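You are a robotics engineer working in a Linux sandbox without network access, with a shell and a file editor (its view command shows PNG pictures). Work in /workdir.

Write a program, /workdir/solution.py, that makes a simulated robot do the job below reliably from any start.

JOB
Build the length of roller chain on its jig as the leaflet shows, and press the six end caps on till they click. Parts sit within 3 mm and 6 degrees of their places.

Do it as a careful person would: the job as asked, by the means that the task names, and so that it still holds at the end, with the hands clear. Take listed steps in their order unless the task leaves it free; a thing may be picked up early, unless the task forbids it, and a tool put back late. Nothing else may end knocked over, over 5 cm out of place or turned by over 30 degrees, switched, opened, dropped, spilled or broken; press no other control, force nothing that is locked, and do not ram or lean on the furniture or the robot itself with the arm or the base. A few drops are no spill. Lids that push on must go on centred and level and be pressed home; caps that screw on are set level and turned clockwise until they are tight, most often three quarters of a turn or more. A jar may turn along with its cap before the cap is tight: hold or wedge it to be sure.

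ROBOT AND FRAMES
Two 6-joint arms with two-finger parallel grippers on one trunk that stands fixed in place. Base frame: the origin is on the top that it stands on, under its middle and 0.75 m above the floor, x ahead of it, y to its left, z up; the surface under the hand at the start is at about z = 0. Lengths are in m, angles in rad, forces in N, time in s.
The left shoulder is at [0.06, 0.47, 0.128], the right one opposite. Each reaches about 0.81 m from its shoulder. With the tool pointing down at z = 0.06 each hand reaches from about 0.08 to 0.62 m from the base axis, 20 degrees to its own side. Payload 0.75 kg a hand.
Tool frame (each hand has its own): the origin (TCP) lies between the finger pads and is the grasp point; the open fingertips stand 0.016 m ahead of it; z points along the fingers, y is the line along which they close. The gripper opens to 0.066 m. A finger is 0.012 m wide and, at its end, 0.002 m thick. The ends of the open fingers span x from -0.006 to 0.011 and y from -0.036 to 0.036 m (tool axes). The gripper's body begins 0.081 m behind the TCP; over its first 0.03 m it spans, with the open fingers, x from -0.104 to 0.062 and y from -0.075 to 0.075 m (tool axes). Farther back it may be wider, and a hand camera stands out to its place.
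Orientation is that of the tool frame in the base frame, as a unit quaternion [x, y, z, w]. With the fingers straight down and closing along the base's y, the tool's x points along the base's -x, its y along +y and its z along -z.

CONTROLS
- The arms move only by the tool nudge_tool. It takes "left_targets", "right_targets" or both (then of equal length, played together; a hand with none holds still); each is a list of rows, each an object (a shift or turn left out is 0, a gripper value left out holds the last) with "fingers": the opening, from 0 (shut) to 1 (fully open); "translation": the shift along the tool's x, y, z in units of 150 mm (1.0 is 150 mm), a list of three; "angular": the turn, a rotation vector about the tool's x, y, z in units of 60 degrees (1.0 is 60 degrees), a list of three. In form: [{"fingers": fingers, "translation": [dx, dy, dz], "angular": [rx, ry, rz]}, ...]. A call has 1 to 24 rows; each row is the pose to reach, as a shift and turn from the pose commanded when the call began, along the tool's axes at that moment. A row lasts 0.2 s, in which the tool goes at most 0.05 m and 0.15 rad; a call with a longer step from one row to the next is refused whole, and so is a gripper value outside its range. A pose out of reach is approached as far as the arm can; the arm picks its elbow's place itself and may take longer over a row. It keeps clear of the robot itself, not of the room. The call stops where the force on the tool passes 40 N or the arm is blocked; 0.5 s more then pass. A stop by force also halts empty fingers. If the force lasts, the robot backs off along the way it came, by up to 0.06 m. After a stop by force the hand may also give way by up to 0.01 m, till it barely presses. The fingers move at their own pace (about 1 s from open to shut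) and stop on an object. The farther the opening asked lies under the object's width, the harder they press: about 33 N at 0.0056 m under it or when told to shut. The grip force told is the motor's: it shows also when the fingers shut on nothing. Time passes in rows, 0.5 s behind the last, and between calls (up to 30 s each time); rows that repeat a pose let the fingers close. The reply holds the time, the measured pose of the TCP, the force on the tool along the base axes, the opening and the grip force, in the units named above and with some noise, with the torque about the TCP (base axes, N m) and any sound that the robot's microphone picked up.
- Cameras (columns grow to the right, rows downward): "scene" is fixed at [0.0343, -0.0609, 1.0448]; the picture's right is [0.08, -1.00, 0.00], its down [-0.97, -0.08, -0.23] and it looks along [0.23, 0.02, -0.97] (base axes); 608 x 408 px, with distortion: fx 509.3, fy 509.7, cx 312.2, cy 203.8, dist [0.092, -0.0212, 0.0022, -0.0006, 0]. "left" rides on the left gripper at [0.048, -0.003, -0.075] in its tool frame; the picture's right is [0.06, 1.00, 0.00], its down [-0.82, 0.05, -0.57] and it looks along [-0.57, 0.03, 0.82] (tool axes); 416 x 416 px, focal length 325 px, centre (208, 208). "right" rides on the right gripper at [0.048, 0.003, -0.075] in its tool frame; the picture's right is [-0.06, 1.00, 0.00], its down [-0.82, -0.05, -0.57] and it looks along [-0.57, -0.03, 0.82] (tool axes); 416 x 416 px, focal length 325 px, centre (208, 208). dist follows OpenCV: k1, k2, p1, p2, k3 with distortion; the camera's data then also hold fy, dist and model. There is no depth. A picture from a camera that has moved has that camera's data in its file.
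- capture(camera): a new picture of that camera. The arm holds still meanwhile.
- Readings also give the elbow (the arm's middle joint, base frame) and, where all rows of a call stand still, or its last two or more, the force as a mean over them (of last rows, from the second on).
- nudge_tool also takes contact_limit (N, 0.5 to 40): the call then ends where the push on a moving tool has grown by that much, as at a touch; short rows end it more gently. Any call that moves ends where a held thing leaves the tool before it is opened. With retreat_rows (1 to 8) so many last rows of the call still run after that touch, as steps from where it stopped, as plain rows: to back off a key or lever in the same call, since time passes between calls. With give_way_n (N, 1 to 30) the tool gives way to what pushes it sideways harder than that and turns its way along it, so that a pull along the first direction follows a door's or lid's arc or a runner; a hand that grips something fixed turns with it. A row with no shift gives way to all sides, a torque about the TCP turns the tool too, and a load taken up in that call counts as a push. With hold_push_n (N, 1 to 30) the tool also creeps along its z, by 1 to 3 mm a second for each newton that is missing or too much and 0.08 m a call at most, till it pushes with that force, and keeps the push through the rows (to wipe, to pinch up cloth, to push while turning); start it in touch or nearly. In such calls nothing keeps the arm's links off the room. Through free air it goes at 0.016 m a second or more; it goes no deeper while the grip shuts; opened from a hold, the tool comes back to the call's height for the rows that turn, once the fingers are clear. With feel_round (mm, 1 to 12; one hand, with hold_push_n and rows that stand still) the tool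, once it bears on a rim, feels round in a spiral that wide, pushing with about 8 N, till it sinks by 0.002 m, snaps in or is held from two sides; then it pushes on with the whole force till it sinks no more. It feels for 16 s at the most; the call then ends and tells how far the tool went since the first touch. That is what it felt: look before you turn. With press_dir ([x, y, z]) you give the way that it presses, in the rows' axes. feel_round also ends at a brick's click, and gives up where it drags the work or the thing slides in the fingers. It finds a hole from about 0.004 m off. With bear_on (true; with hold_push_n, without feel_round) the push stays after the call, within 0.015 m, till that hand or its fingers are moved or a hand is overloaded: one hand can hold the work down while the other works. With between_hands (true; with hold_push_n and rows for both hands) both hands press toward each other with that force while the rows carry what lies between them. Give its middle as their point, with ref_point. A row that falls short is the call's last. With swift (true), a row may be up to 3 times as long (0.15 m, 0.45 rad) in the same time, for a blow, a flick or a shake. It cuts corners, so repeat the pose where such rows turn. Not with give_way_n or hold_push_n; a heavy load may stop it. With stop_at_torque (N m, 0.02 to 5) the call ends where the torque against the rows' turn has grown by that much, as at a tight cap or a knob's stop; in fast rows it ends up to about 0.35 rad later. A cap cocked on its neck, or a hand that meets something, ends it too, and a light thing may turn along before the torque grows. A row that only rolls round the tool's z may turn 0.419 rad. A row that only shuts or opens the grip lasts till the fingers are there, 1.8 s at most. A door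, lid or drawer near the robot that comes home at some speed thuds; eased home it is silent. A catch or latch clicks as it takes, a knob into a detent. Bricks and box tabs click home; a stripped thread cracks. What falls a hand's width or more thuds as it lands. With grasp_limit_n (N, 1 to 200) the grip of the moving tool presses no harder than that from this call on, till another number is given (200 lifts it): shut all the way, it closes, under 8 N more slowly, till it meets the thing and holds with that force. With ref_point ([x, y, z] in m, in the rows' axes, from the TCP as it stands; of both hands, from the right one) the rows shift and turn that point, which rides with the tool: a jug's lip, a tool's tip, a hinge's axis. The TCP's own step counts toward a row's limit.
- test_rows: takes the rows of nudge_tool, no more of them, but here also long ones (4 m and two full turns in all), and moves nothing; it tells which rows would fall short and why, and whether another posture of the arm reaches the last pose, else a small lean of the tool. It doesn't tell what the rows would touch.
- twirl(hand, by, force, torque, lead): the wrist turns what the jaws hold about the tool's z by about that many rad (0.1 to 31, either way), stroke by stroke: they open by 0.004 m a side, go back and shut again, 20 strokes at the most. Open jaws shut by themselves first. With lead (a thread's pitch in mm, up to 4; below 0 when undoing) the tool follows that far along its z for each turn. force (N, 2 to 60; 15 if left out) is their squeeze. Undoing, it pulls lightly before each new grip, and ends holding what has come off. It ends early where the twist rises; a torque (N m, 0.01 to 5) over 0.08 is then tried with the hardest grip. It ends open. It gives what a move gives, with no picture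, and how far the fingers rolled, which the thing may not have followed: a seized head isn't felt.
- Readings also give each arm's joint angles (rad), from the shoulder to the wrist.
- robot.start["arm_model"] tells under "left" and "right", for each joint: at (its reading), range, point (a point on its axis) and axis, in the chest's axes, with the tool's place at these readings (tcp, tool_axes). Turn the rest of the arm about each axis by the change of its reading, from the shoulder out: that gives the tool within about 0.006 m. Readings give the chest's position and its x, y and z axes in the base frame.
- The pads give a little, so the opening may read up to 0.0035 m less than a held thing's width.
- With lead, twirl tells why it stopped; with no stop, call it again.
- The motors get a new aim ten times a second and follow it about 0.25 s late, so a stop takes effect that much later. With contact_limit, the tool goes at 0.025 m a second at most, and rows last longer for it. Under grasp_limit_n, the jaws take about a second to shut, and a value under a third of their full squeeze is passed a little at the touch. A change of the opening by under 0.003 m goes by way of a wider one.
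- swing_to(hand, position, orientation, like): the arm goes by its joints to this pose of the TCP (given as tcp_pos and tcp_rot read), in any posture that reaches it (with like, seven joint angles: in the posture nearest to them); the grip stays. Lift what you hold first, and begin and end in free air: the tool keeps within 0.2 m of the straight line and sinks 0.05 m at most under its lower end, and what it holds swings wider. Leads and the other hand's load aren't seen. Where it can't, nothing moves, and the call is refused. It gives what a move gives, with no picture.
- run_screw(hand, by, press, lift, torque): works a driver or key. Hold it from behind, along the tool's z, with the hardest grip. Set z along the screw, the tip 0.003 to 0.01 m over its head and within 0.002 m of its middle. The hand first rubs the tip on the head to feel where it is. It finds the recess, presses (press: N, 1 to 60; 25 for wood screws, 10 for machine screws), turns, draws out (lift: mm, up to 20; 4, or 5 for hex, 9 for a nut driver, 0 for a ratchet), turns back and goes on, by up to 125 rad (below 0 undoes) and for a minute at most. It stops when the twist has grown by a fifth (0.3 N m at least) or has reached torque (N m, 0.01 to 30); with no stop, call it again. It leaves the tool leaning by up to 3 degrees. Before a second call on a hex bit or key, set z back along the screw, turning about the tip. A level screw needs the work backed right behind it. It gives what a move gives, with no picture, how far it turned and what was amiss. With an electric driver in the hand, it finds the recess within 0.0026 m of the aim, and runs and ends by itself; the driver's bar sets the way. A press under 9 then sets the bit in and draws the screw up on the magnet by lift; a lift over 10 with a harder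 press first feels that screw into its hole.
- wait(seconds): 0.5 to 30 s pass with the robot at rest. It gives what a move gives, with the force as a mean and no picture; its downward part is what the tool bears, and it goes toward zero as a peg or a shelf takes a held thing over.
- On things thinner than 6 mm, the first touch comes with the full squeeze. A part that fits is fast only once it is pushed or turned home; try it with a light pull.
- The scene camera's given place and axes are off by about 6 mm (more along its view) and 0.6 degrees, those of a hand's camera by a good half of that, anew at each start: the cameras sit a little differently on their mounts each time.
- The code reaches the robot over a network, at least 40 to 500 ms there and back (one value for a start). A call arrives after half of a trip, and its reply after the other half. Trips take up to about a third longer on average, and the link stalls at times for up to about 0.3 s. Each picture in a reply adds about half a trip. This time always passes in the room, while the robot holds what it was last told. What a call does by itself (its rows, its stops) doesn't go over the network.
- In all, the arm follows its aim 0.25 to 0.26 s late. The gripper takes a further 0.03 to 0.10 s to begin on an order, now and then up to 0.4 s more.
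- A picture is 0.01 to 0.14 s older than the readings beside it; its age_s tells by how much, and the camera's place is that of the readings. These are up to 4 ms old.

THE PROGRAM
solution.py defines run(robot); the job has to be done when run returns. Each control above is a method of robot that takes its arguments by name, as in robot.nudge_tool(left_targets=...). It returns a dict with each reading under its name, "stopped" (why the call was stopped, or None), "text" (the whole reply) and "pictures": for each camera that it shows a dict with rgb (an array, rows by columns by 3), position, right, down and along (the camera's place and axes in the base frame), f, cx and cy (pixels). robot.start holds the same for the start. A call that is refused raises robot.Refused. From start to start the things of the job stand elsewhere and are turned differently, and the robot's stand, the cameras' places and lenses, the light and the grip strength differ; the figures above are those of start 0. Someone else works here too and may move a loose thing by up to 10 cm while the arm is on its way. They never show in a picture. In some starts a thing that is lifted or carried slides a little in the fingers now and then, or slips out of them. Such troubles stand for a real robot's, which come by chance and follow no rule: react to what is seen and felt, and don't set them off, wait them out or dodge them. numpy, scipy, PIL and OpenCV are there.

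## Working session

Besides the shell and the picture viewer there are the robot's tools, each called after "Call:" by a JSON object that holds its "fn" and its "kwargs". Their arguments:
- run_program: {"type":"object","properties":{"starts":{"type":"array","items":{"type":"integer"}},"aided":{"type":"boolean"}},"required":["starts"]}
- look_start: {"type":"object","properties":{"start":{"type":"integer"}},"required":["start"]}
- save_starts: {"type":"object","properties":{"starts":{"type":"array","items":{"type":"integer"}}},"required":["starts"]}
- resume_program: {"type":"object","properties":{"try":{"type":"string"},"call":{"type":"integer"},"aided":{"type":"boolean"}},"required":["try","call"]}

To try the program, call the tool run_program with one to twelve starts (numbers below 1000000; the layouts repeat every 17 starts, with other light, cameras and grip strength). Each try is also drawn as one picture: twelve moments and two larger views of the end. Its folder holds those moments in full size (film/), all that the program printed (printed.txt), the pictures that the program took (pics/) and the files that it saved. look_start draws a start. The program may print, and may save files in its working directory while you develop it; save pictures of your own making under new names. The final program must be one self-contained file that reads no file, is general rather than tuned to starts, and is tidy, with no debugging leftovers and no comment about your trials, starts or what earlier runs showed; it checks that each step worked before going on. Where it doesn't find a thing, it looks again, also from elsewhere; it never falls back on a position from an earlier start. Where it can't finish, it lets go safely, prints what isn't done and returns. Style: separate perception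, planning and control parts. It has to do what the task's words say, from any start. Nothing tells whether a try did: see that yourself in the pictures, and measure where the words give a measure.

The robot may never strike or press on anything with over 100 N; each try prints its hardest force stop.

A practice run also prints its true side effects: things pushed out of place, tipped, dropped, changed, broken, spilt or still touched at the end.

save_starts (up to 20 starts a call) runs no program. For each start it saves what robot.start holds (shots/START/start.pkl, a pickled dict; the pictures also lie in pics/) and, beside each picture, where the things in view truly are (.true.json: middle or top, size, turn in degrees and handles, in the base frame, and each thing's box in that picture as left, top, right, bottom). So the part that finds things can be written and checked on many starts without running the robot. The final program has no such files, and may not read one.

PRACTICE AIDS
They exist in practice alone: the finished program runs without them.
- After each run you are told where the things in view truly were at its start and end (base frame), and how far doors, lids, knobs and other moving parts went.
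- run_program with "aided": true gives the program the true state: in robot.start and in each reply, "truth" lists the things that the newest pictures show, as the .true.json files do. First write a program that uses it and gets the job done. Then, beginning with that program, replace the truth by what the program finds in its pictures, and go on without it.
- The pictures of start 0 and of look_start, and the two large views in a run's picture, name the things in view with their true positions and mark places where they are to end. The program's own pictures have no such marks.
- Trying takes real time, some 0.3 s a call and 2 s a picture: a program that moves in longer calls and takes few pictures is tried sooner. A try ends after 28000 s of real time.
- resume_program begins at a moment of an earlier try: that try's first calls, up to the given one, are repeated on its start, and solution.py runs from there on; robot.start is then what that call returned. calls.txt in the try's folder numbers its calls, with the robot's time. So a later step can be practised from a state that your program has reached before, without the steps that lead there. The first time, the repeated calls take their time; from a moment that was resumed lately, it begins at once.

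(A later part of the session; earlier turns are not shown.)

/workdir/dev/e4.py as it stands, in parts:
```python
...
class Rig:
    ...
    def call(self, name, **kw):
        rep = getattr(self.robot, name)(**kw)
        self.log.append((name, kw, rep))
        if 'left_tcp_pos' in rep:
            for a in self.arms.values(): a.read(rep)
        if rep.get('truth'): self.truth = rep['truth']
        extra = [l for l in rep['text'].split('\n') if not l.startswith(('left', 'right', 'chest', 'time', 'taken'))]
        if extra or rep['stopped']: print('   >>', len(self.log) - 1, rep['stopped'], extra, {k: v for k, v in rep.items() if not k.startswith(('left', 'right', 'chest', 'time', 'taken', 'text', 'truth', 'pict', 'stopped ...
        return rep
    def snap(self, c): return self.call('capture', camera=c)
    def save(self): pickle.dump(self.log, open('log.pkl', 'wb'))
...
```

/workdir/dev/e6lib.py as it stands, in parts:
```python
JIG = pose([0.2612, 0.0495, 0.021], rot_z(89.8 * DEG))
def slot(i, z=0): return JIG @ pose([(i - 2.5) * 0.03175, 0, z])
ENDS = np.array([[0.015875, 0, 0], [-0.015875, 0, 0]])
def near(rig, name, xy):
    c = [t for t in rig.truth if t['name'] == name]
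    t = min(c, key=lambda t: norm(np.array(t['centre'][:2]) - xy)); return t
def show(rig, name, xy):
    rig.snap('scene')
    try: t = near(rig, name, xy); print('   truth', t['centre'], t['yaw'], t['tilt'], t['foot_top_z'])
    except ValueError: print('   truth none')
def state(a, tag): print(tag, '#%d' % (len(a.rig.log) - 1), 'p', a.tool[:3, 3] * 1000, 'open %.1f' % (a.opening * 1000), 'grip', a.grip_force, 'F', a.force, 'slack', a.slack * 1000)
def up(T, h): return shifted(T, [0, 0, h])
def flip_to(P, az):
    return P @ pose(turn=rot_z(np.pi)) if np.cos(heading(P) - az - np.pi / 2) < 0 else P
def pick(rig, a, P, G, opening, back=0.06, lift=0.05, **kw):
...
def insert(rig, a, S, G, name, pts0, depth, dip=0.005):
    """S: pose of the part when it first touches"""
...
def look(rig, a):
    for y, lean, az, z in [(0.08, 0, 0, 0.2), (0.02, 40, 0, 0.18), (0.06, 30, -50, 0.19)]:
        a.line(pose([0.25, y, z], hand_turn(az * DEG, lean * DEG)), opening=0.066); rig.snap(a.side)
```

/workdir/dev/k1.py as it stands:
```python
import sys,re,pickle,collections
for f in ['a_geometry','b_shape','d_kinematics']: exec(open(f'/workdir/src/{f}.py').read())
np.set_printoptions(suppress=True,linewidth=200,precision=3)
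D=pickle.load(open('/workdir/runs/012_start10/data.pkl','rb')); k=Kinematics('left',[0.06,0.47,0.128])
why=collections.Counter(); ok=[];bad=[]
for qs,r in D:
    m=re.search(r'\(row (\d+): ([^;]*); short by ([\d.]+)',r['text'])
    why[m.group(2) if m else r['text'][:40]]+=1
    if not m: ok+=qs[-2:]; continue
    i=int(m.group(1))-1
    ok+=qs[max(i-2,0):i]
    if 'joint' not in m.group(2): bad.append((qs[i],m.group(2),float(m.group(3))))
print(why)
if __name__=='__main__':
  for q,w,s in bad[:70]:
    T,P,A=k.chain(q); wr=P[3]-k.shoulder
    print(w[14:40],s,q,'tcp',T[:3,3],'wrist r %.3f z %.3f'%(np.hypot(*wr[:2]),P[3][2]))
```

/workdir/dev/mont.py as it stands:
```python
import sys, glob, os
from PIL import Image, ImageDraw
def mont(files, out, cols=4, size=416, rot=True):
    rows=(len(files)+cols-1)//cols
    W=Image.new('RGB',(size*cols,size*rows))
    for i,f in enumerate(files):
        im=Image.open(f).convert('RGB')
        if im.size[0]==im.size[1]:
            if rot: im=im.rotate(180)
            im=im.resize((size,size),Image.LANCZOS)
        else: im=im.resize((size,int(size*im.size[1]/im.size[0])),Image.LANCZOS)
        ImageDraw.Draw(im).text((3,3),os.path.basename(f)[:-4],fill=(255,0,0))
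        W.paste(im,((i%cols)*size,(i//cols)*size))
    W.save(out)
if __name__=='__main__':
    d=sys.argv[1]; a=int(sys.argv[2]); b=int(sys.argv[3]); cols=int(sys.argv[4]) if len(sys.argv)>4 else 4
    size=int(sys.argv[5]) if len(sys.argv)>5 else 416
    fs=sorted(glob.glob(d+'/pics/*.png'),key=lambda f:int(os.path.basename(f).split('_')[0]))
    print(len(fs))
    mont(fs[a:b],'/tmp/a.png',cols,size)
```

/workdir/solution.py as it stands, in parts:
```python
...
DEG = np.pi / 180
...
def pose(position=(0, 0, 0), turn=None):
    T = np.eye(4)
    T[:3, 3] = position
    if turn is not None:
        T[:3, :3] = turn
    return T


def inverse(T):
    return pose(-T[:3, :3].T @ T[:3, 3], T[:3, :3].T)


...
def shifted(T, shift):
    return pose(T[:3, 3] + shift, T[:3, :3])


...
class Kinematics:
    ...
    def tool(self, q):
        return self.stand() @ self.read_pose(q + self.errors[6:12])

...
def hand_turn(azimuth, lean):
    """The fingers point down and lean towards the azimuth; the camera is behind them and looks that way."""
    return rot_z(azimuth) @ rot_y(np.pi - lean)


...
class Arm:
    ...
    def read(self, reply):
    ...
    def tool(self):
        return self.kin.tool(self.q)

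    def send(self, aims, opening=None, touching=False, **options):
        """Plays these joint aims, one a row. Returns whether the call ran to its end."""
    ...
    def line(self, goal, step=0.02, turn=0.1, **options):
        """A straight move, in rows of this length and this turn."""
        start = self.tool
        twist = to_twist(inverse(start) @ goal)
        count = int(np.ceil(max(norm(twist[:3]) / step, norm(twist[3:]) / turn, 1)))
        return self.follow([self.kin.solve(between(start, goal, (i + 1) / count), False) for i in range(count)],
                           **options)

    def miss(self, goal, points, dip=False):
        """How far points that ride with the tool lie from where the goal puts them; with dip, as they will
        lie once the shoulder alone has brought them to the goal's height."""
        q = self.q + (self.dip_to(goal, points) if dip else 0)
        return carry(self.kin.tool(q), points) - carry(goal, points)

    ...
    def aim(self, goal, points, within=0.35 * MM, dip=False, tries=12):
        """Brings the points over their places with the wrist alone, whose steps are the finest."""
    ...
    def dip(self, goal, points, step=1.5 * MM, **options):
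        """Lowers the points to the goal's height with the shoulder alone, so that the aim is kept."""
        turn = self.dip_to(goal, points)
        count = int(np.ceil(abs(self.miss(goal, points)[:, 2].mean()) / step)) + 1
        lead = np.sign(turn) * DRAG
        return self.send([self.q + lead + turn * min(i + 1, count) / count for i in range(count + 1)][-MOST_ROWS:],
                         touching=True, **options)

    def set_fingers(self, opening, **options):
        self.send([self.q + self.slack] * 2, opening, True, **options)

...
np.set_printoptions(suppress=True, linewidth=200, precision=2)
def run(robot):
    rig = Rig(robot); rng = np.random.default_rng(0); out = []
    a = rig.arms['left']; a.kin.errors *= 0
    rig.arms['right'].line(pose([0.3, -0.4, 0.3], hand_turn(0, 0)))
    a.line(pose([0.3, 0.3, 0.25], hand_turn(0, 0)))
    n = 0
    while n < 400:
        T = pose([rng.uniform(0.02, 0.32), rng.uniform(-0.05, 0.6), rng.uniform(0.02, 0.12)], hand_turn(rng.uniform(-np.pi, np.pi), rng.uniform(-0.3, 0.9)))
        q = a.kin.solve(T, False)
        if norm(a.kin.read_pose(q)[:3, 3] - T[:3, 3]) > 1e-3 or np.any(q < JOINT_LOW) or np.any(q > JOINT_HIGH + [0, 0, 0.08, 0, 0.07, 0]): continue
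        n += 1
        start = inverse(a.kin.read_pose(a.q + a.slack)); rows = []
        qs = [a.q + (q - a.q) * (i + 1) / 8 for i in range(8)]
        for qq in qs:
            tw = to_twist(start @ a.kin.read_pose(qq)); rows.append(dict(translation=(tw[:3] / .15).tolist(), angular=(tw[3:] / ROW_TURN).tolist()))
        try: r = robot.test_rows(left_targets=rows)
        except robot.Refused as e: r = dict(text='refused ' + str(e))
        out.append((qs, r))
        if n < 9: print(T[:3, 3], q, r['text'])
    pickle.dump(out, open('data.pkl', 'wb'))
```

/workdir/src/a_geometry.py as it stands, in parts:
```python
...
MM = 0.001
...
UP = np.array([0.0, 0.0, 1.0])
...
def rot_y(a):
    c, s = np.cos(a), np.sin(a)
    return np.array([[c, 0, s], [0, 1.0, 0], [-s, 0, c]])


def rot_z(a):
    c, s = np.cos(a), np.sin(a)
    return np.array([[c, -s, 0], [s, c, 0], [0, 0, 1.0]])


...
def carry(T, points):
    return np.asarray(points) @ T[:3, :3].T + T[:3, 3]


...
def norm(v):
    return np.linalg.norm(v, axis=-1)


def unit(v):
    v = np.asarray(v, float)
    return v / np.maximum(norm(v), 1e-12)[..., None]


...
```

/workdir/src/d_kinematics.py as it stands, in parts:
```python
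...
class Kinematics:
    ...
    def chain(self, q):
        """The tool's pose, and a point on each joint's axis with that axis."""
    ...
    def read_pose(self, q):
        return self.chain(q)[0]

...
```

View /tmp/a.png

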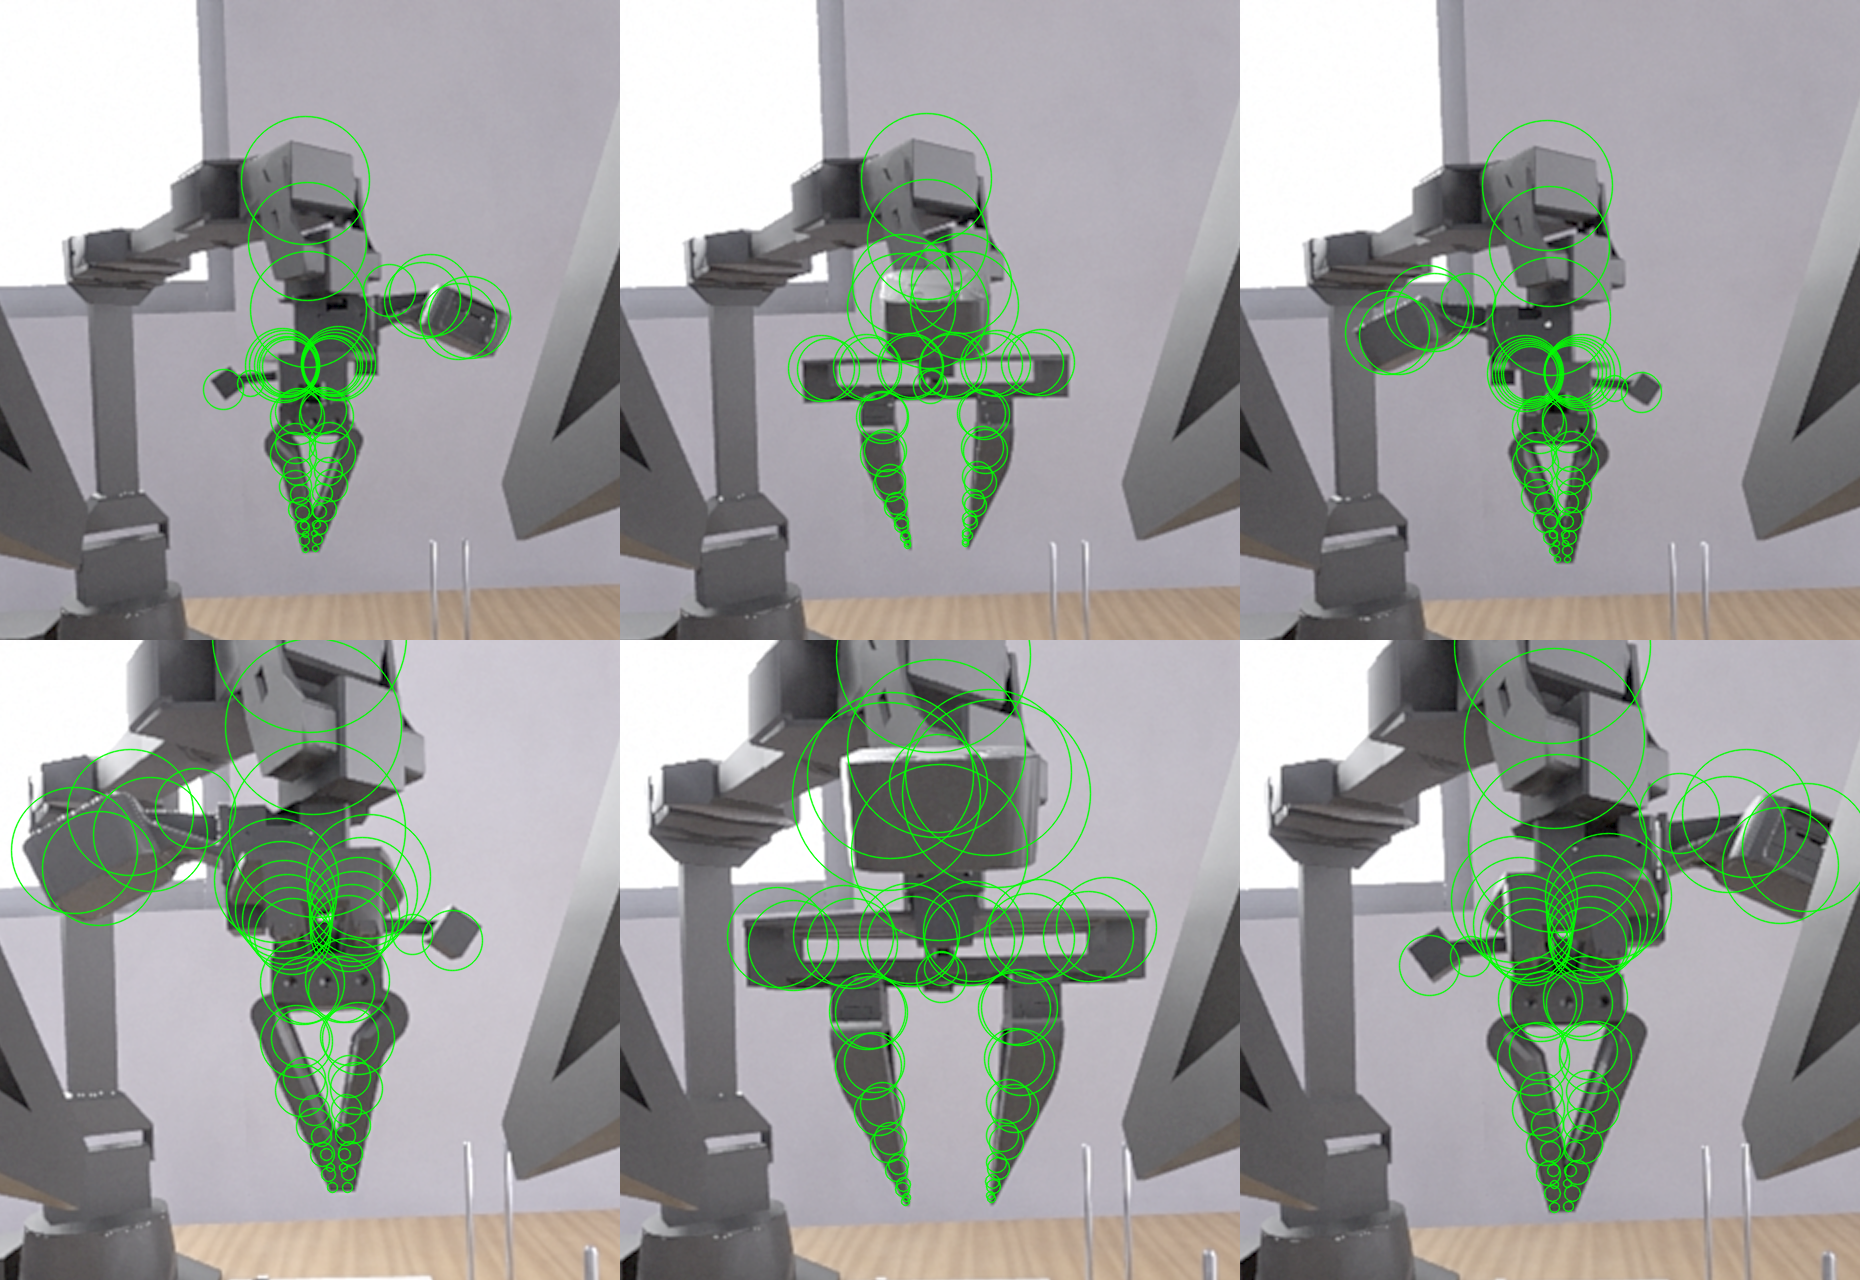

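```bash
cd /workdir/dev; cat > k3.py <<'E'
from k1 import *
from scipy.optimize import minimize
def hand_balls(opening):
    h=opening/2/MM
    finger=[(5.5,1,14.5,2),(0,1,14.5,2),(6,2,9,3),(-1.5,2,9,3),(7,4,1,4.5),(-3.5,4,1,4.5),(9,7,-10,7),(-6,7,-10,7),(11,11,-26,10),(-11,11,-26,10),(16,15,-47,13),(-16,15,-47,13),(8,16,-65,14),(-8,16,-65,14)]
    B=[(x,s*(h+y),z,r) for s in(1,-1) for x,y,z,r in finger]
    B+=[(x,y,-90,19) for x in(-9,9) for y in(-62,-37,-12,12,37,62)]
    B+=[(0,0,-125,33),(0,0,-165,35),(0,0,-200,38),(51,0,-80,12),(34,0,-82,8),(-46,0,-132,16)]+[(x,y,z,23) for x,z in((-72,-127),(-89,-114)) for y in(-7,7)]
    return np.array(B)*MM
B=hand_balls(0.066)
Q=np.array(ok+[b[0] for b in bad]); y=np.r_[np.ones(len(ok)),-np.ones(len(bad))]
X=np.array([carry(k.read_pose(q),B[:,:3]) for q in Q]); E=np.array([k.chain(q)[1][2] for q in Q])
def cyl(X,c,r,h):
    g=np.stack([np.hypot(X[...,0]-c[0],X[...,1]-c[1])-r,X[...,2]-h],-1); return (norm(np.maximum(g,0))+np.minimum(g.max(-1),0)-B[:,3]).min(1)
def parts(p):
    a=k.shoulder; u=unit(np.array([rot_z(-q[0])@rot_y(q[1])@UP for q in Q]))[:,None]; t=np.clip(((X-a)*u).sum(-1),0,0.3)
    return np.array([cyl(X,(0.06,0.47),p[0],p[1]),cyl(X,(0.06,0.47),p[2],p[3]),(norm(X-a-t[...,None]*u)-B[:,3]).min(1)-p[4],cyl(X,(0,0),p[5],p[6]),cyl(X,(0,0),p[7],2)])
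def loss(p): return np.logaddexp(0,-y*parts(p/100).min(0)/0.004).sum()
best=None
for p0 in ([11,3,7,15,4,7,10,3],[12,8,5,16,3,8,5,4],[9,12,13,2,3,6,15,2]):
    r=minimize(loss,np.array(p0,float),method='Powell'); d=parts(r.x/100); m=d.min(0)
    print(r.fun,r.x,'bad max',np.sort(m[y<0])[-6:],'ok min',np.sort(m[y>0])[:8],np.bincount(d[:,y<0].argmin(0)))
X=np.array([carry(k.read_pose(q),B[:,:3]) for q in [[1.014,-.577,2.738,-.399,.823,1.234]]]); Q=np.array([[1.014,-.577,2.738,-.399,.823,1.234]]); print(parts(r.x/100).T)
E
python3 k3.py
```

```text
Counter({'every row is in reach': 271, "the arm would meet the robot's body": 88, 'joint 6 at its end (1 is at the shoulder)': 41})
45.58586025936562 [11.395  8.02   5.664 13.717  4.69   2.67  10.643 -0.811] bad max [0.003 0.004 0.006 0.007 0.008 0.017] ok min [-0.008 -0.008 -0.006 -0.004 -0.003 -0.002 -0.001 -0.001] [50 19  8  7  4]
43.42772538222501 [11.406  8.076  1.45  21.651  5.045  6.437  2.48   0.107] bad max [0.003 0.003 0.004 0.006 0.006 0.009] ok min [-0.012 -0.005 -0.005 -0.004 -0.003 -0.002 -0.002 -0.001] [52  6 19  1 10]
55.033858679739495 [10.84   8.647 12.416  5.782  5.235 -2.575 15.     0.32 ] bad max [0.003 0.005 0.007 0.008 0.011 0.037] ok min [-0.014 -0.007 -0.006 -0.004 -0.003 -0.003 -0.003 -0.002] [35 19 23  0 11]
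[[0.01  0.017 0.045 0.339 0.31 ]]
```

```bash
cd /workdir; python3 - <<'E'
s=open('dev/e4.py').read()
s=s.replace("if not l.startswith(('left', 'right', 'chest', 'time', 'taken'))]","if not l.startswith(('left_', 'right_', 'chest', 'time', 'taken', 'stops so', 'left joints', 'right joints'))]")
s=s.replace("rep['stopped'], extra, {","extra, {").replace("'stopped', 'arm_m'","'stop', 'arm_m'")
s+='''
def run(robot):
    rig = Rig(robot)
    try: main(rig)
    finally: rig.save()
'''
open('dev/e4.py','w').write(s)
E
cat > dev/e10run.py <<'E'
def main(rig):
    L, R = rig.arms['left'], rig.arms['right']
    global JIG; JIG = shifted(JIG, [-0.001, 0, 0])
    for name, xy, s, az, lean, depth in [('outer plate', (0.2, 0.283), 0.5, -90, 10, 0.05), ('outer plate', (0.203, 0.353), 2.5, -90, 0, 0.062), ('outer plate', (0.206, 0.423), 4.5, -90, -10, 0.065)]:
        L.line(up(L.tool, 0.22 - L.tool[2, 3]))
        L.line(pose([xy[0] + 0.03, xy[1], 0.22], hand_turn(az * DEG, 0.)), 0.03, opening=0.066)
        rig.snap('scene'); rig.snap('left'); t = near(rig, name, xy)
        P = flip_to(pose(t['centre'][:2] + [t['foot_top_z'][0]], rot_z(t['yaw'] * DEG)), (az - 90) * DEG)
        G = pose([0, 0, 0.001], hand_turn(0, lean * DEG)) @ pose([-0.0028, 0, -0.0115])
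        G = pick(rig, L, P, G, 0.034, lift=0.04)
        if L.opening < 0.01: return
        L.line(up(L.tool, 0.2 - L.tool[2, 3]))
        insert(rig, L, slot(s, 0.135) @ pose(turn=rot_z(np.pi)), G, name, ENDS, depth, 0.007)
        L.line(up(L.tool, 0.2 - L.tool[2, 3]), 0.01); rig.snap('left')
        show(rig, name, slot(s)[:2, 3])
    look(rig, L)
    L.line(pose([0.3, 0.35, 0.25], hand_turn(0, 0)))
E
cat src/a_*.py src/d_*.py src/i_*.py dev/e4.py dev/e6lib.py dev/e10run.py > solution.py
```

```text
(no output)
```

Call:
{"fn": "resume_program", "kwargs": {"try": "011_start10", "call": 218, "aided": true}}

```text
start 10: the program ran to its end; ended at 423 s after 110 calls; force stops 0; side effects: none; picture: runs/013_start10/film.png
truly, at the start (base frame, m): pin link middle [0.38, 0.145, 0.073], turned -80.0 degrees; outer plate middle [0.206, 0.423, 0.025], turned -92.0 degrees; pin link middle [0.357, 0.01, 0.073], turned 84.0 degrees; outer plate middle [0.203, 0.353, 0.025], turned -92.0 degrees; pin link middle [0.397, 0.409, 0.073], turned -178.0 degrees; outer plate middle [0.2, 0.283, 0.025], turned -92.0 degrees; inner link middle [0.115, 0.301, 0.007], turned -21.0 degrees; inner link middle [0.192, 0.026, 0.007], turned 85.0 degrees; conveyor roller middle [0.26, -0.17, 0.07], turned -87.0 degrees; conveyor roller middle [0.264, -0.234, 0.07], turned -87.0 degrees; conveyor roller middle [0.267, -0.299, 0.07], turned -87.0 degrees; conveyor roller middle [0.32, -0.166, 0.07], turned -87.0 degrees; conveyor roller middle [0.323, -0.231, 0.07], turned -87.0 degrees; conveyor roller middle [0.327, -0.296, 0.07], turned -87.0 degrees; end cap middle [0.158, -0.176, 0.023], turned -87.0 degrees; end cap middle [0.162, -0.241, 0.023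], turned -87.0 degrees
truly, at the end (base frame, m): pin link middle [0.26, 0.113, 0.084], turned -90.0 degrees; outer plate middle [0.206, 0.423, 0.025], turned -92.0 degrees; pin link middle [0.26, -0.013, 0.084], turned 90.0 degrees; outer plate middle [0.26, 0.05, 0.037], turned -90.0 degrees; pin link middle [0.26, 0.05, 0.084], turned -90.0 degrees; outer plate middle [0.26, -0.013, 0.037], turned -90.0 degrees; inner link middle [0.26, 0.082, 0.029], turned 90.0 degrees; inner link middle [0.26, 0.018, 0.029], turned 90.0 degrees; conveyor roller middle [0.26, -0.17, 0.07], turned -87.0 degrees; conveyor roller middle [0.264, -0.234, 0.07], turned -87.0 degrees; conveyor roller middle [0.267, -0.299, 0.07], turned -87.0 degrees; conveyor roller middle [0.32, -0.166, 0.07], turned -87.0 degrees; conveyor roller middle [0.323, -0.231, 0.07], turned -87.0 degrees; conveyor roller middle [0.327, -0.296, 0.07], turned -87.0 degrees; end cap middle [0.158, -0.176, 0.023], turned -87.0 degrees; end cap middle [0.162, -0.241, 0.023], turned -87.0 degrees
aim 0.2691204922837825 2
gripped #13 p [199.64 281.49  36.48] open 14.8 grip 33.1 F [0.1 0.8 0.1] slack [-0.67  0.49  1.18  1.66  0.99 -3.24]
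lifted #15 p [200.94 283.35  77.17] open 14.8 grip 32.7 F [ 0.9 -0.6 -6.1] slack [ 0.73 -5.12 -7.99  2.43  3.12 -3.25]
aim 0.266366166760827 5 [ 0.18  0.2  -0.18]
   truth [0.259, -0.013, 0.158] -91.0 1 [0.156, 0.159]
dipped #29 p [260.43 -15.47 159.44] open 14.8 grip 32.8 F [-2.4  6.6 -0.7] slack [-0.22  5.05 -0.37 -0.8   0.18 -0.49]
[ 0.09 -0.17 -9.13]
down #31 p [260.54 -14.89 112.18] open 14.8 grip 32.7 F [  6.7 -14.5   0.7] slack [  1.05 -21.47  10.11   0.79  -4.54  -5.12]
[  0.35   0.17 -56.11]
   truth [0.259, -0.013, 0.101] -90.0 1 [0.1, 0.103]
opened #35 p [260.76 -15.93 112.19] open 22.8 grip 0.1 F [ 3.1 -6.5  1.4] slack [-0.53  1.54 -3.28  0.11  9.31 -0.74]
   truth [0.26, -0.013, 0.037] -90.0 0 [0.036, 0.038]
aim 0.3251212414081754 1
gripped #51 p [202.78 350.02  35.56] open 14.8 grip 33.0 F [-0.1  0.9 -0.6] slack [ 1.04  0.46 -0.51 -4.72  2.98  0.52]
lifted #53 p [201.24 350.99  77.36] open 14.8 grip 32.8 F [ 0.2 -0.5 -6.8] slack [-2.45 -1.15 -9.46 -2.27 -0.01  0.22]
aim 0.9345100559078331 11 [-0.55  0.69 -1.16]
   truth [0.258, 0.05, 0.155] -91.0 1 [0.153, 0.157]
dipped #74 p [259.84  45.84 159.68] open 14.8 grip 33.3 F [-2.5  4.3  1.4] slack [-0.03  5.53  1.33 -0.97  1.75  0.71]
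[-0.3  -0.3  -8.25]
down #76 p [260.68  44.97 104.85] open 14.8 grip 32.8 F [ 1.6 -1.5  4.6] slack [-0.73  2.25 13.34  1.82 -1.79 -3.03]
[  0.76  -1.51 -62.7 ]
   truth [0.259, 0.049, 0.092] -90.0 0 [0.091, 0.094]
opened #80 p [261.23  44.57 104.01] open 22.8 grip 0.0 F [-1.2  2.4 -1. ] slack [-0.15 -0.2  -2.57  2.06  6.53  0.36]
   truth [0.26, 0.05, 0.037] -90.0 0 [0.036, 0.038]
   >> 92 ["left hand out of reach, approached as far as the arm can: row 5 (row 5: the arm would meet the robot's body; short by 0.006 m and 0.0 rad)"] {}
   >> 93 ["left hand out of reach, approached as far as the arm can: row 4 (row 4: the arm would meet the robot's body; short by 0.005 m and 0.0 rad)"] {}
aim 1.1191452913268887 11
gripped #107 p [206.23 417.62  57.96] open 0.0 grip 26.0 F [-1.5  0.3 -2.1] slack [ 0.55  0.48  1.19 -0.68  3.45  2.65]
lifted #109 p [207.26 416.46  76.36] open 0.0 grip 26.5 F [-0.2  0.6 -6.6] slack [-6.6  -6.53 -6.03  3.05  5.62 -3.6 ]
```

```bash
cd /workdir; python3 - <<'E'
import sys,glob,os; sys.path.insert(0,'dev')
from mont import mont
fs=sorted(glob.glob('runs/013_start10/pics/*left.png'),key=lambda f:int(os.path.basename(f).split('_')[0]))
print(len(fs))
mont(fs[2:12]+fs[16:21],'/tmp/a.png',5,380)
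E
```

```text
27
```

View /tmp/a.png

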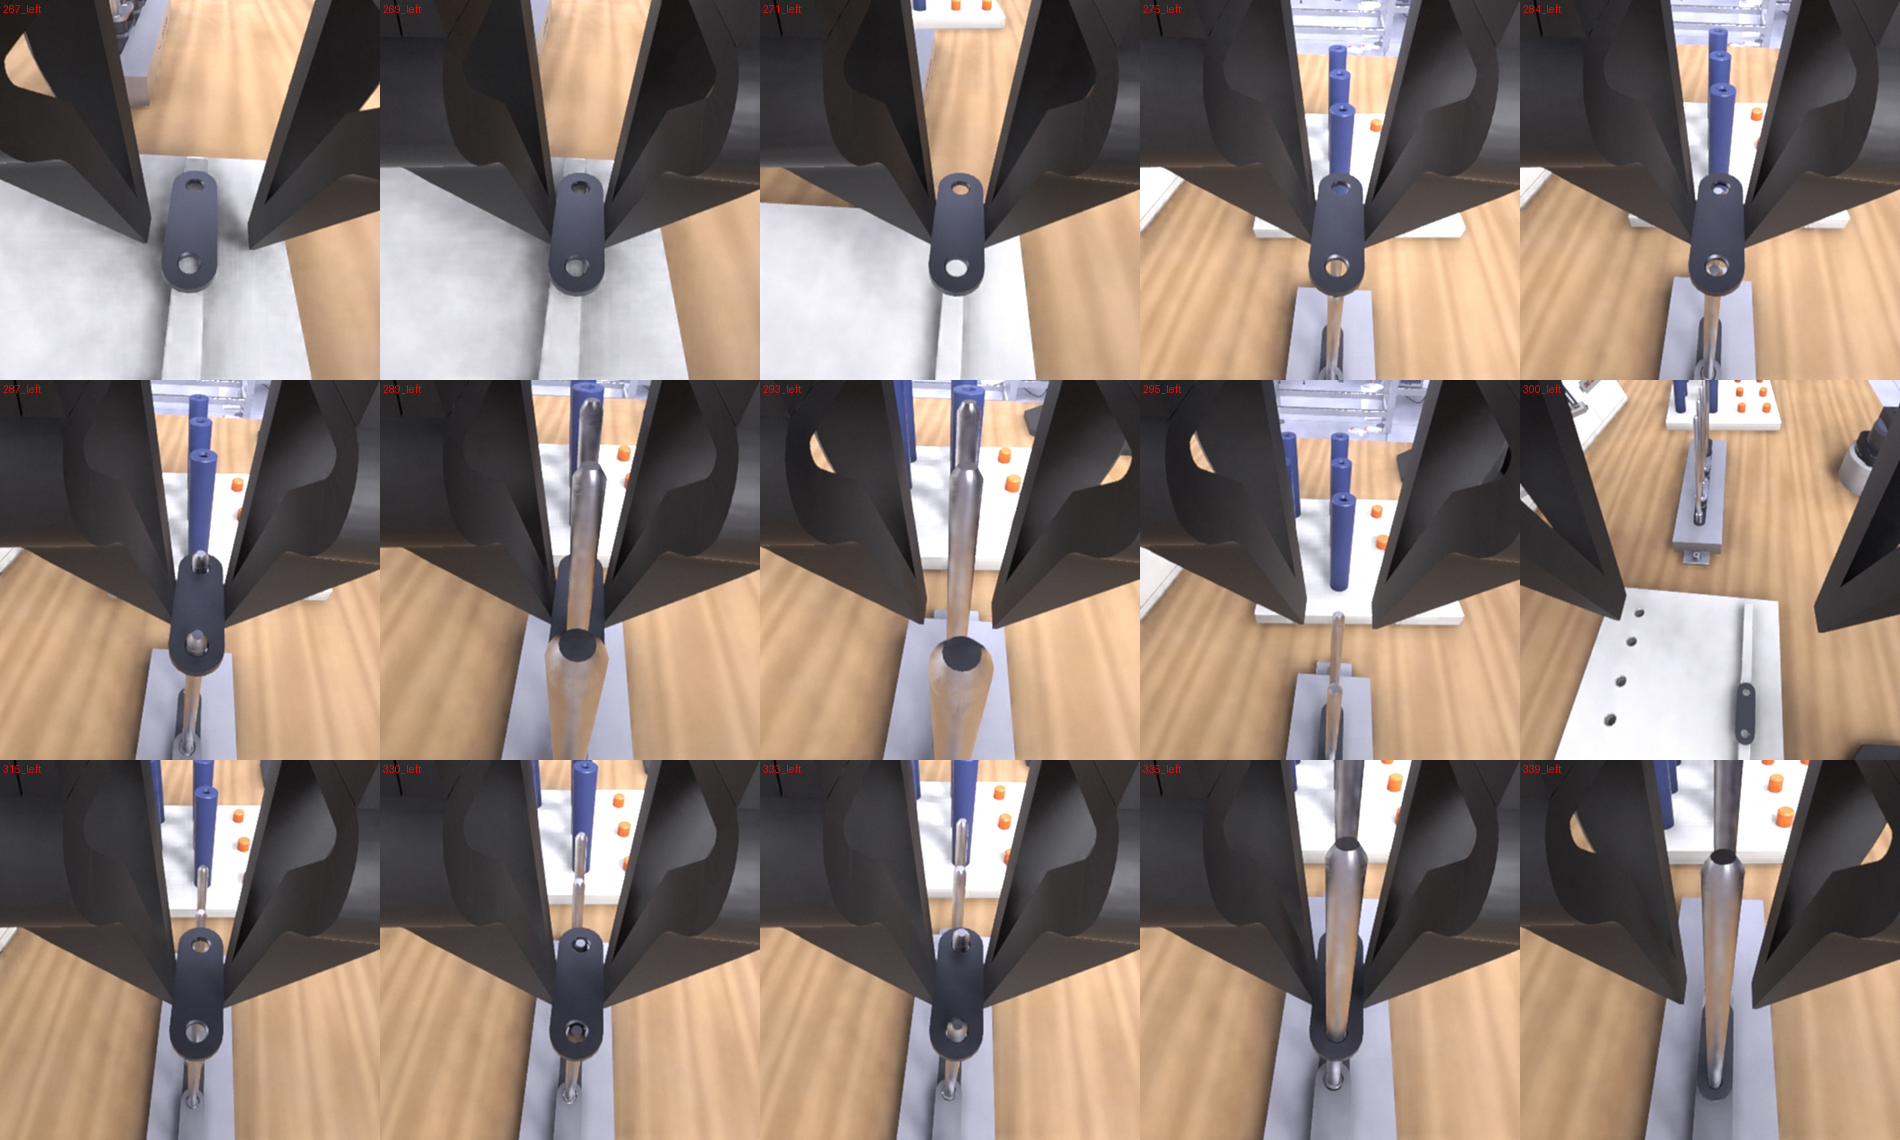

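```bash
cd /workdir; cat > dev/e11run.py <<'E'
ONE = np.zeros((1, 3))
def main(rig):
    L, R = rig.arms['left'], rig.arms['right']
    global JIG; JIG = shifted(JIG, [-0.001, 0, 0])
    for name, xy, s, az, lean, depth in [('outer plate', (0.206, 0.423), 4.5, 0, 0, 0.035)]:
        L.line(up(L.tool, 0.22 - L.tool[2, 3]))
        L.line(pose([xy[0] + 0.03, xy[1], 0.22], hand_turn(az * DEG, 0.)), 0.03, opening=0.066)
        rig.snap('scene'); rig.snap('left'); t = near(rig, name, xy)
        P = flip_to(pose(t['centre'][:2] + [t['foot_top_z'][0]], rot_z(t['yaw'] * DEG)), az * DEG)
        G = pose([0, 0, 0.0], hand_turn(-np.pi / 2, lean * DEG)) @ pose([-0.0028, 0, -0.0166])
        T = P @ G
        L.line(up(T, 0.05), opening=0.058); L.line(up(T, 0.008), 0.01); L.line(up(T, 0.003), 0.002); state(L, 'over')
        L.aim(T, [[0, 0.02, 0.016], [0, -0.02, 0.016]]); rig.snap('left')
        for dz in [0.001, 0, -0.001, -0.002, -0.003]:
            L.line(up(T, dz), 0.001, touching=True); state(L, 'touch')
        rig.snap('left')
        G = inverse(P) @ L.tool
        L.set_fingers(0); state(L, 'gripped'); rig.snap('left')
        L.line(up(T, 0.04), 0.01); rig.snap('left')
        if L.opening < 0.01: return
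        L.line(up(L.tool, 0.2 - L.tool[2, 3]))
        insert(rig, L, slot(s, 0.135), G, name, ENDS, depth, 0.007)
        L.line(up(L.tool, 0.2 - L.tool[2, 3]), 0.01); rig.snap('left')
        show(rig, name, slot(s)[:2, 3])
    look(rig, L)
    L.line(pose([0.3, 0.35, 0.25], hand_turn(0, 0)))
    for xy, s, az, lean, h in [((0.26, -0.17), 0, 0, 30, 0.09), ((0.264, -0.234), 1, 90, 10, 0.1), ((0.267, -0.299), 2, 45, 20, 0.1)]:
        name = 'conveyor roller'
        R.line(pose([xy[0], xy[1], 0.22], hand_turn(az * DEG, lean * DEG)), 0.03, opening=0.066)
        rig.snap('scene'); rig.snap('right'); t = near(rig, name, xy)
        if norm(np.array(t['centre'][:2]) - xy) > 0.003: print('moved', t['centre'])
        P = pose(t['centre'][:2] + [t['foot_top_z'][0]], rot_z(az * DEG))
        G = pose([0, 0, h], hand_turn(0, lean * DEG)) @ pose([-0.0028, 0, -0.004])
        G = pick(rig, R, P, G, 0.04, lift=0.04)
        R.line(up(R.tool, 0.28 - R.tool[2, 3]))
        insert(rig, R, pose(slot(s, 0.135)[:3, 3], rot_z(az * DEG)), G, name, ONE, 0.105, 0.007)
        R.line(up(R.tool, 0.22 - R.tool[2, 3]), 0.01); rig.snap('right')
        show(rig, name, slot(s)[:2, 3])
    for xy, s, az, lean in [((0.158, -0.176), 0, 0, 0), ((0.162, -0.241), 1, 0, 25)]:
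        name = 'end cap'
        R.line(pose([xy[0], xy[1], 0.22], hand_turn(az * DEG, lean * DEG)), 0.03, opening=0.066)
        rig.snap('scene'); rig.snap('right'); t = near(rig, name, xy)
        P = pose(t['centre'][:2] + [t['foot_top_z'][0]], rot_z(az * DEG))
        G = pose([0, 0, 0.009], hand_turn(0, lean * DEG)) @ pose([-0.0028, 0, -0.011])
        G = pick(rig, R, P, G, 0.036, lift=0.04)
        R.line(up(R.tool, 0.22 - R.tool[2, 3]))
        S = pose(slot(s, 0.135)[:3, 3], rot_z(az * DEG)); a = R; pts = carry(inverse(G), ONE)
        a.line(up(S, 0.02) @ G, 0.015); rig.snap(a.side)
        a.line(up(S, 0.008) @ G, 0.004); a.line(up(S, 0.002) @ G, 0.002)
        print('aim', a.aim(S @ G, pts, dip=True) * 1000, a.tries, a.miss(S @ G, pts)[0] * 1000); rig.snap(a.side)
        a.dip(up(S, -0.005) @ G, pts); state(a, 'dipped'); print(a.miss(S @ G, pts)[0] * 1000); rig.snap(a.side)
        for d in [0.008, 0.011, 0.015, 0.02]:
            a.line(up(S, -d) @ G, 0.002, touching=True); state(a, 'down'); print(a.miss(S @ G, pts)[0] * 1000)
        rig.snap(a.side); show(rig, name, S[:2, 3])
        a.send([a.q] * 2, touching=True)
        a.set_fingers(a.opening + 0.008); rig.snap(a.side)
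        R.line(up(R.tool, 0.2 - R.tool[2, 3]), 0.01); rig.snap('right')
        show(rig, name, slot(s)[:2, 3])
    R.line(pose([0.22, 0.02, 0.2], hand_turn(0, 0.6)), opening=0.066); rig.snap('right')
E
cat src/a_*.py src/d_*.py src/i_*.py dev/e4.py dev/e6lib.py dev/e11run.py > solution.py; sed -n 298,306p runs/013_start10/calls.txt
```

```text
298 387.1 s nudge_tool
299 387.3 s capture
300 390.4 s nudge_tool
301 390.6 s capture
302 391.0 s capture
303 392.5 s nudge_tool
304 396.1 s nudge_tool
305 396.3 s capture
306 396.7 s capture
```

Call:
{"fn": "resume_program", "kwargs": {"try": "013_start10", "call": 301, "aided": true}}

```text
start 10: the program ran to its end; ended at 730 s after 265 calls; force stops 1, the hardest at 43 N; side effects: none; picture: runs/014_start10/film.png
truly, at the start (base frame, m): pin link middle [0.38, 0.145, 0.073], turned -80.0 degrees; outer plate middle [0.206, 0.423, 0.025], turned -92.0 degrees; pin link middle [0.357, 0.01, 0.073], turned 84.0 degrees; outer plate middle [0.203, 0.353, 0.025], turned -92.0 degrees; pin link middle [0.397, 0.409, 0.073], turned -178.0 degrees; outer plate middle [0.2, 0.283, 0.025], turned -92.0 degrees; inner link middle [0.115, 0.301, 0.007], turned -21.0 degrees; inner link middle [0.192, 0.026, 0.007], turned 85.0 degrees; conveyor roller middle [0.26, -0.17, 0.07], turned -87.0 degrees; conveyor roller middle [0.264, -0.234, 0.07], turned -87.0 degrees; conveyor roller middle [0.267, -0.299, 0.07], turned -87.0 degrees; conveyor roller middle [0.32, -0.166, 0.07], turned -87.0 degrees; conveyor roller middle [0.323, -0.231, 0.07], turned -87.0 degrees; conveyor roller middle [0.327, -0.296, 0.07], turned -87.0 degrees; end cap middle [0.158, -0.176, 0.023], turned -87.0 degrees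; end cap middle [0.162, -0.241, 0.023], turned -87.0 degrees
truly, at the end (base frame, m): pin link middle [0.26, 0.113, 0.084], turned -90.0 degrees; outer plate middle [0.206, 0.424, 0.025], turned -92.0 degrees; pin link middle [0.26, -0.013, 0.084], turned 91.0 degrees; outer plate middle [0.26, 0.05, 0.037], turned -90.0 degrees; pin link middle [0.26, 0.05, 0.084], turned -90.0 degrees; outer plate middle [0.26, -0.013, 0.037], turned -89.0 degrees; inner link middle [0.26, 0.081, 0.029], turned 90.0 degrees; inner link middle [0.26, 0.018, 0.029], turned 90.0 degrees; conveyor roller middle [0.26, -0.029, 0.092], turned -90.0 degrees; conveyor roller middle [0.26, 0.003, 0.092], turned -89.0 degrees; conveyor roller middle [0.26, 0.034, 0.092], turned -84.0 degrees; conveyor roller middle [0.319, -0.166, 0.07], turned -87.0 degrees; conveyor roller middle [0.323, -0.231, 0.07], turned -87.0 degrees; conveyor roller middle [0.327, -0.296, 0.07], turned -87.0 degrees; end cap middle [0.26, -0.029, 0.154], turned -88.0 degrees; end cap middle [0.26, 0.003, 0.154], turned -86.0 degrees
 #177 p [260.61  32.95 159.51] open 27.9 grip 0.0 F [ 3.5 12.1  0.7] slack [-1.39  0.52 -3.59  2.33  3.   -1.88]
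   truth [0.26, 0.034, 0.092] -84.0 0 [0.038, 0.146]
aim 0.34659829106893947 4
gripped #195 p [ 160.78 -176.18   36.65] open 14.5 grip 33.4 F [-0.3 -0.2  0.5] slack [-0.14  0.43  0.53 -0.08 -5.   -0.06]
lifted #197 p [ 160.29 -177.24   74.64] open 14.5 grip 32.8 F [ 0.2  0.6 -6.1] slack [  2.03  -7.1  -10.5   -0.49   4.65  -2.05]
aim 0.32360617644250567 0 [-0.3  -0.09 -0.44]
dipped #205 p [262.87 -29.36 168.64] open 14.5 grip 32.8 F [-2.8 -7.4  0. ] slack [ 0.55  3.26 -1.8  -0.56  3.15 -0.51]
[ 0.02  0.44 -7.83]
down #207 p [262.76 -29.62 168.44] open 14.5 grip 32.8 F [4.9 9.6 7.2] slack [-0.22 -8.86  7.74 -0.23 -0.44  1.42]
[ 0.08  0.54 -8.04]
   >> 208 ['heard: snap'] {'heard': 'snap'}
down #208 p [263.46 -30.07 167.42] open 14.5 grip 33.1 F [ 2.9  6.5 10.7] slack [ 0.37  1.74 10.15  2.35 -3.09  1.83]
[ 0.84  0.12 -9.08]
down #209 p [263.62 -30.04 167.42] open 14.5 grip 33.1 F [ 3.6  6.1 16.1] slack [ 1.03  6.13 16.45  3.22 -8.47  1.36]
[ 1.03  0.26 -9.08]
down #210 p [264.72 -30.28 167.44] open 14.5 grip 33.0 F [ 2.1  1.7 21.8] slack [  2.78  22.15  20.33   4.28 -10.36   2.45]
[ 2.24  0.2  -9.06]
   truth [0.263, -0.029, 0.154] -88.0 0 [0.147, 0.161]
   truth [0.26, -0.029, 0.154] -88.0 0 [0.147, 0.161]
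aim 0.760782167983993 11
gripped #240 p [ 159.64 -241.78   37.  ] open 14.5 grip 33.5 F [0.2 3.4 0. ] slack [ 0.84  0.35 -1.06 -5.56  0.09  0.45]
lifted #242 p [ 158.9  -243.18   74.22] open 14.5 grip 32.9 F [ 0.5 -0.5 -6.2] slack [  2.74  -6.91 -11.13   0.11   3.88  -4.03]
aim 0.11306697951538981 0 [ 0.11  0.21 -3.61]
dipped #250 p [258.21   2.28 173.03] open 14.5 grip 33.0 F [0.7 4.8 4.5] slack [ 0.62 11.32 -2.43  0.09  5.8  -0.45]
[ 0.52  0.81 -4.01]
down #252 p [258.92   1.51 169.22] open 14.5 grip 32.2 F [ 3.6 16.4  5.5] slack [ 2.39 -8.32  7.49 -1.78  0.93  5.23]
[ 1.31  0.24 -7.8 ]
down #253 p [259.18   1.54 169.01] open 14.5 grip 33.3 F [ 2.8 12.3  8.3] slack [ 4.67  3.37  9.71  3.34 -0.61  2.04]
[ 1.66  0.37 -8.  ]
   >> 254 ['heard: snap'] {'heard': 'snap'}
down #254 p [259.26   2.29 168.15] open 14.5 grip 32.9 F [ 1.   8.2 11.7] slack [ 4.18 15.61 12.58  6.12  0.63  3.37]
[ 1.79  1.28 -8.85]
down #255 p [260.27   3.24 168.09] open 14.5 grip 32.5 F [ 0.8  8.1 16.2] slack [ 1.51 20.12 20.27  8.99 -1.11  8.61]
[ 2.9   2.39 -8.89]
   truth [0.261, 0.004, 0.154] -86.0 0 [0.147, 0.161]
   truth [0.26, 0.003, 0.154] -86.0 0 [0.147, 0.161]
```

```bash
cd /workdir; head -64 runs/014_start10/printed.txt | cut -c1-230; python3 - <<'E'
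import sys,glob,os; sys.path.insert(0,'dev')
from mont import mont
fs=sorted(glob.glob('runs/014_start10/pics/*right.png'),key=lambda f:int(os.path.basename(f).split('_')[0]))
print(len(fs))
mont([fs[i] for i in (1,2,4,5,6,7,9,11,15,17,18,20,26,28,29,33,34,35,37,38,39,40,41,44,48,49,50,52,55,56)],'/tmp/a.png',6,320)
E
```

```text
over #7 p [209.53 422.76  43.16] open 57.6 grip 0.0 F [ 1.  -1.4  4. ] slack [-2.65  4.59  7.66 -0.02 -0.18  0.  ]
touch #14 p [209.76 422.81  42.4 ] open 57.6 grip 0.0 F [2.6 0.3 3.5] slack [ 6.1   2.05  8.56 -3.58 -1.63  1.49]
touch #15 p [210.69 422.84  41.97] open 57.6 grip 0.0 F [ 2.3  0.  13.3] slack [ 7.42 14.01  8.39 -2.86  1.26  2.91]
touch #16 p [210.71 422.73  41.82] open 57.6 grip 0.2 F [-3.2  0.8 20. ] slack [ 5.89 16.46 10.41  0.1  -3.44  0.83]
touch #17 p [210.87 422.79  41.79] open 57.6 grip 0.5 F [-7.5  1.8 27.5] slack [ 5.52 19.36 12.63  1.15 -8.36 -7.2 ]
touch #18 p [211.03 422.91  41.67] open 57.6 grip 0.4 F [-9.6  1.5 34.8] slack [  5.81  22.45  14.41   1.95 -12.71 -13.81]
   >> 20 ['stopped in row 1 (left hand): the force on the tool passed its limit at 43 N (the readings are from after the stop); the commanded pose is now the measured one'] {}
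gripped #20 p [210.91 421.78  42.05] open 51.7 grip 0.1 F [-2.9 -3.3  5.5] slack [0. 0. 0. 0. 0. 0.]
aim 0.3357891716131575 6 [ 0.3   0.16 -0.25]
   truth [0.26, 0.05, 0.037] -90.0 0 [0.036, 0.038]
dipped #37 p [267.13 113.06 164.11] open 52.4 grip 0.0 F [-2.7  3.7 -0.4] slack [ 0.02  1.47  0.55  5.52 -1.76 -0.47]
[ 1.51  0.56 -8.98]
down #39 p [265.92 114.31 135.99] open 52.4 grip 0.1 F [ 3.9 -7.7  1.8] slack [  0.42 -15.3    7.53   6.28  -7.46   0.4 ]
[  0.45   1.47 -37.47]
   truth [0.26, 0.05, 0.037] -90.0 0 [0.036, 0.038]
opened #43 p [266.32 115.23 134.61] open 60.4 grip 0.0 F [-1.1  0.8 -0.5] slack [ 0.32 -0.02 -4.76  3.4   3.53 -0.31]
   truth [0.26, 0.05, 0.037] -90.0 0 [0.036, 0.038]
aim 0.3420045025147289 8
gripped #72 p [ 260.32 -169.49  110.71] open 19.6 grip 33.4 F [ 1.3  0.7 -0.5] slack [-3.15 -0.14  0.02  3.94  4.68 -2.3 ]
lifted #74 p [ 259.67 -170.66  147.78] open 19.6 grip 33.3 F [ 0.8  1.4 -6.7] slack [ -5.84  -9.1  -11.72   5.07   5.2   -5.22]
aim 0.32682698136023175 3 [ 0.05  0.37 -0.8 ]
   truth [0.259, -0.028, 0.209] -87.0 1 [0.155, 0.263]
dipped #86 p [260.57 -27.75 246.65] open 19.6 grip 33.1 F [-1.  -1.3  0.9] slack [ 0.15 15.69 -0.57  0.7   0.46 -8.97]
[ 0.3   0.86 -3.49]
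down #88 p [261.9  -28.95 149.14] open 19.6 grip 33.0 F [0.8 1.5 4.1] slack [-1.4   9.33 16.09  2.12 -6.23  3.22]
[   2.43    1.37 -101.01]
   truth [0.26, -0.028, 0.108] -87.0 0 [0.054, 0.162]
opened #92 p [262.07 -28.51 149.3 ] open 27.5 grip 0.1 F [-0.7 -6.  -3.3] slack [-0.16 -0.05  0.16  1.3   1.92  0.22]
   truth [0.26, -0.029, 0.092] -90.0 0 [0.038, 0.146]
aim 0.2706643665007588 3
gripped #109 p [ 263.86 -231.83  120.69] open 19.6 grip 33.2 F [-0.4 -0.9 -0.3] slack [-0.13  0.16  0.2  -0.05  2.31 -0.16]
lifted #111 p [ 263.56 -231.5   158.88] open 19.6 grip 32.8 F [ 0.8  0.1 -5.7] slack [  1.08 -10.22  -6.97  -0.64   2.09   1.69]
aim 0.2134993666557616 8 [-0.2  -0.05 -0.32]
   truth [0.259, 0.002, 0.21] -87.0 1 [0.156, 0.264]
dipped #128 p [260.15   4.55 259.92] open 19.6 grip 32.9 F [-3.4 -8.3 -2.7] slack [-0.8  20.4   0.19  2.5  -1.84 -1.14]
[-0.12 -0.64 -0.7 ]
down #130 p [260.37   4.51 158.25] open 19.6 grip 33.7 F [ 6.1 12.9  2.1] slack [ -3.96  -8.93  16.79   4.89 -10.64  -4.85]
[   0.45    0.3  -102.39]
   truth [0.26, 0.002, 0.108] -87.0 0 [0.053, 0.162]
opened #134 p [260.27   4.31 158.66] open 27.5 grip 0.0 F [ 0.  -0.8 -3.7] slack [-0.01  1.21 -0.59  0.01 -0.31 -0.04]
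   truth [0.26, 0.002, 0.092] -89.0 0 [0.038, 0.146]
aim 0.15405954633688596 1
gripped #149 p [ 267.91 -297.93  120.4 ] open 19.7 grip 33.4 F [3.3 2.3 0.8] slack [-0.16  0.52 -0.51 -2.6  -0.64 -2.17]
lifted #151 p [ 266.89 -299.63  159.71] open 19.7 grip 32.7 F [ 1.4  0.3 -5.9] slack [ -1.35  -2.57 -12.88   1.01   6.22  -6.11]
aim 0.28610839139912303 11 [-0.25  0.16 -0.51]
   truth [0.259, 0.033, 0.21] -86.0 1 [0.155, 0.264]
dipped #171 p [262.96  33.71 258.56] open 19.7 grip 33.0 F [1.4 3.4 3.5] slack [ 0.43 19.47 -1.96  2.29 -3.58 -0.03]
[ 0.13 -1.52 -1.65]
down #173 p [261.03  33.   160.26] open 19.7 grip 33.3 F [0.5 2.6 3.7] slack [ 4.5  19.25  4.38 -3.9  -5.16  7.69]
[   0.24   -1.22 -100.  ]
   truth [0.259, 0.032, 0.11] -86.0 1 [0.056, 0.164]
opened #177 p [260.61  32.95 159.51] open 27.9 grip 0.0 F [ 3.5 12.1  0.7] slack [-1.39  0.52 -3.59  2.33  3.   -1.88]
   truth [0.26, 0.034, 0.092] -84.0 0 [0.038, 0.146]
aim 0.34659829106893947 4
gripped #195 p [ 160.78 -176.18   36.65] open 14.5 grip 33.4 F [-0.3 -0.2  0.5] slack [-0.14  0.43  0.53 -0.08 -5.   -0.06]
lifted #197 p [ 160.29 -177.24   74.64] open 14.5 grip 32.8 F [ 0.2  0.6 -6.1] slack [  2.03  -7.1  -10.5   -0.49   4.65  -2.05]
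aim 0.32360617644250567 0 [-0.3  -0.09 -0.44]
dipped #205 p [262.87 -29.36 168.64] open 14.5 grip 32.8 F [-2.8 -7.4  0. ] slack [ 0.55  3.26 -1.8  -0.56  3.15 -0.51]
[ 0.02  0.44 -7.83]
down #207 p [262.76 -29.62 168.44] open 14.5 grip 32.8 F [4.9 9.6 7.2] slack [-0.22 -8.86  7.74 -0.23 -0.44  1.42]
[ 0.08  0.54 -8.04]
   >> 208 ['heard: snap'] {'heard': 'snap'}
down #208 p [263.46 -30.07 167.42] open 14.5 grip 33.1 F [ 2.9  6.5 10.7] slack [ 0.37  1.74 10.15  2.35 -3.09  1.83]
[ 0.84  0.12 -9.08]
56Traceback (most recent call last):
  File "<stdin>", line 5, in <module>
IndexError: list index out of range
```

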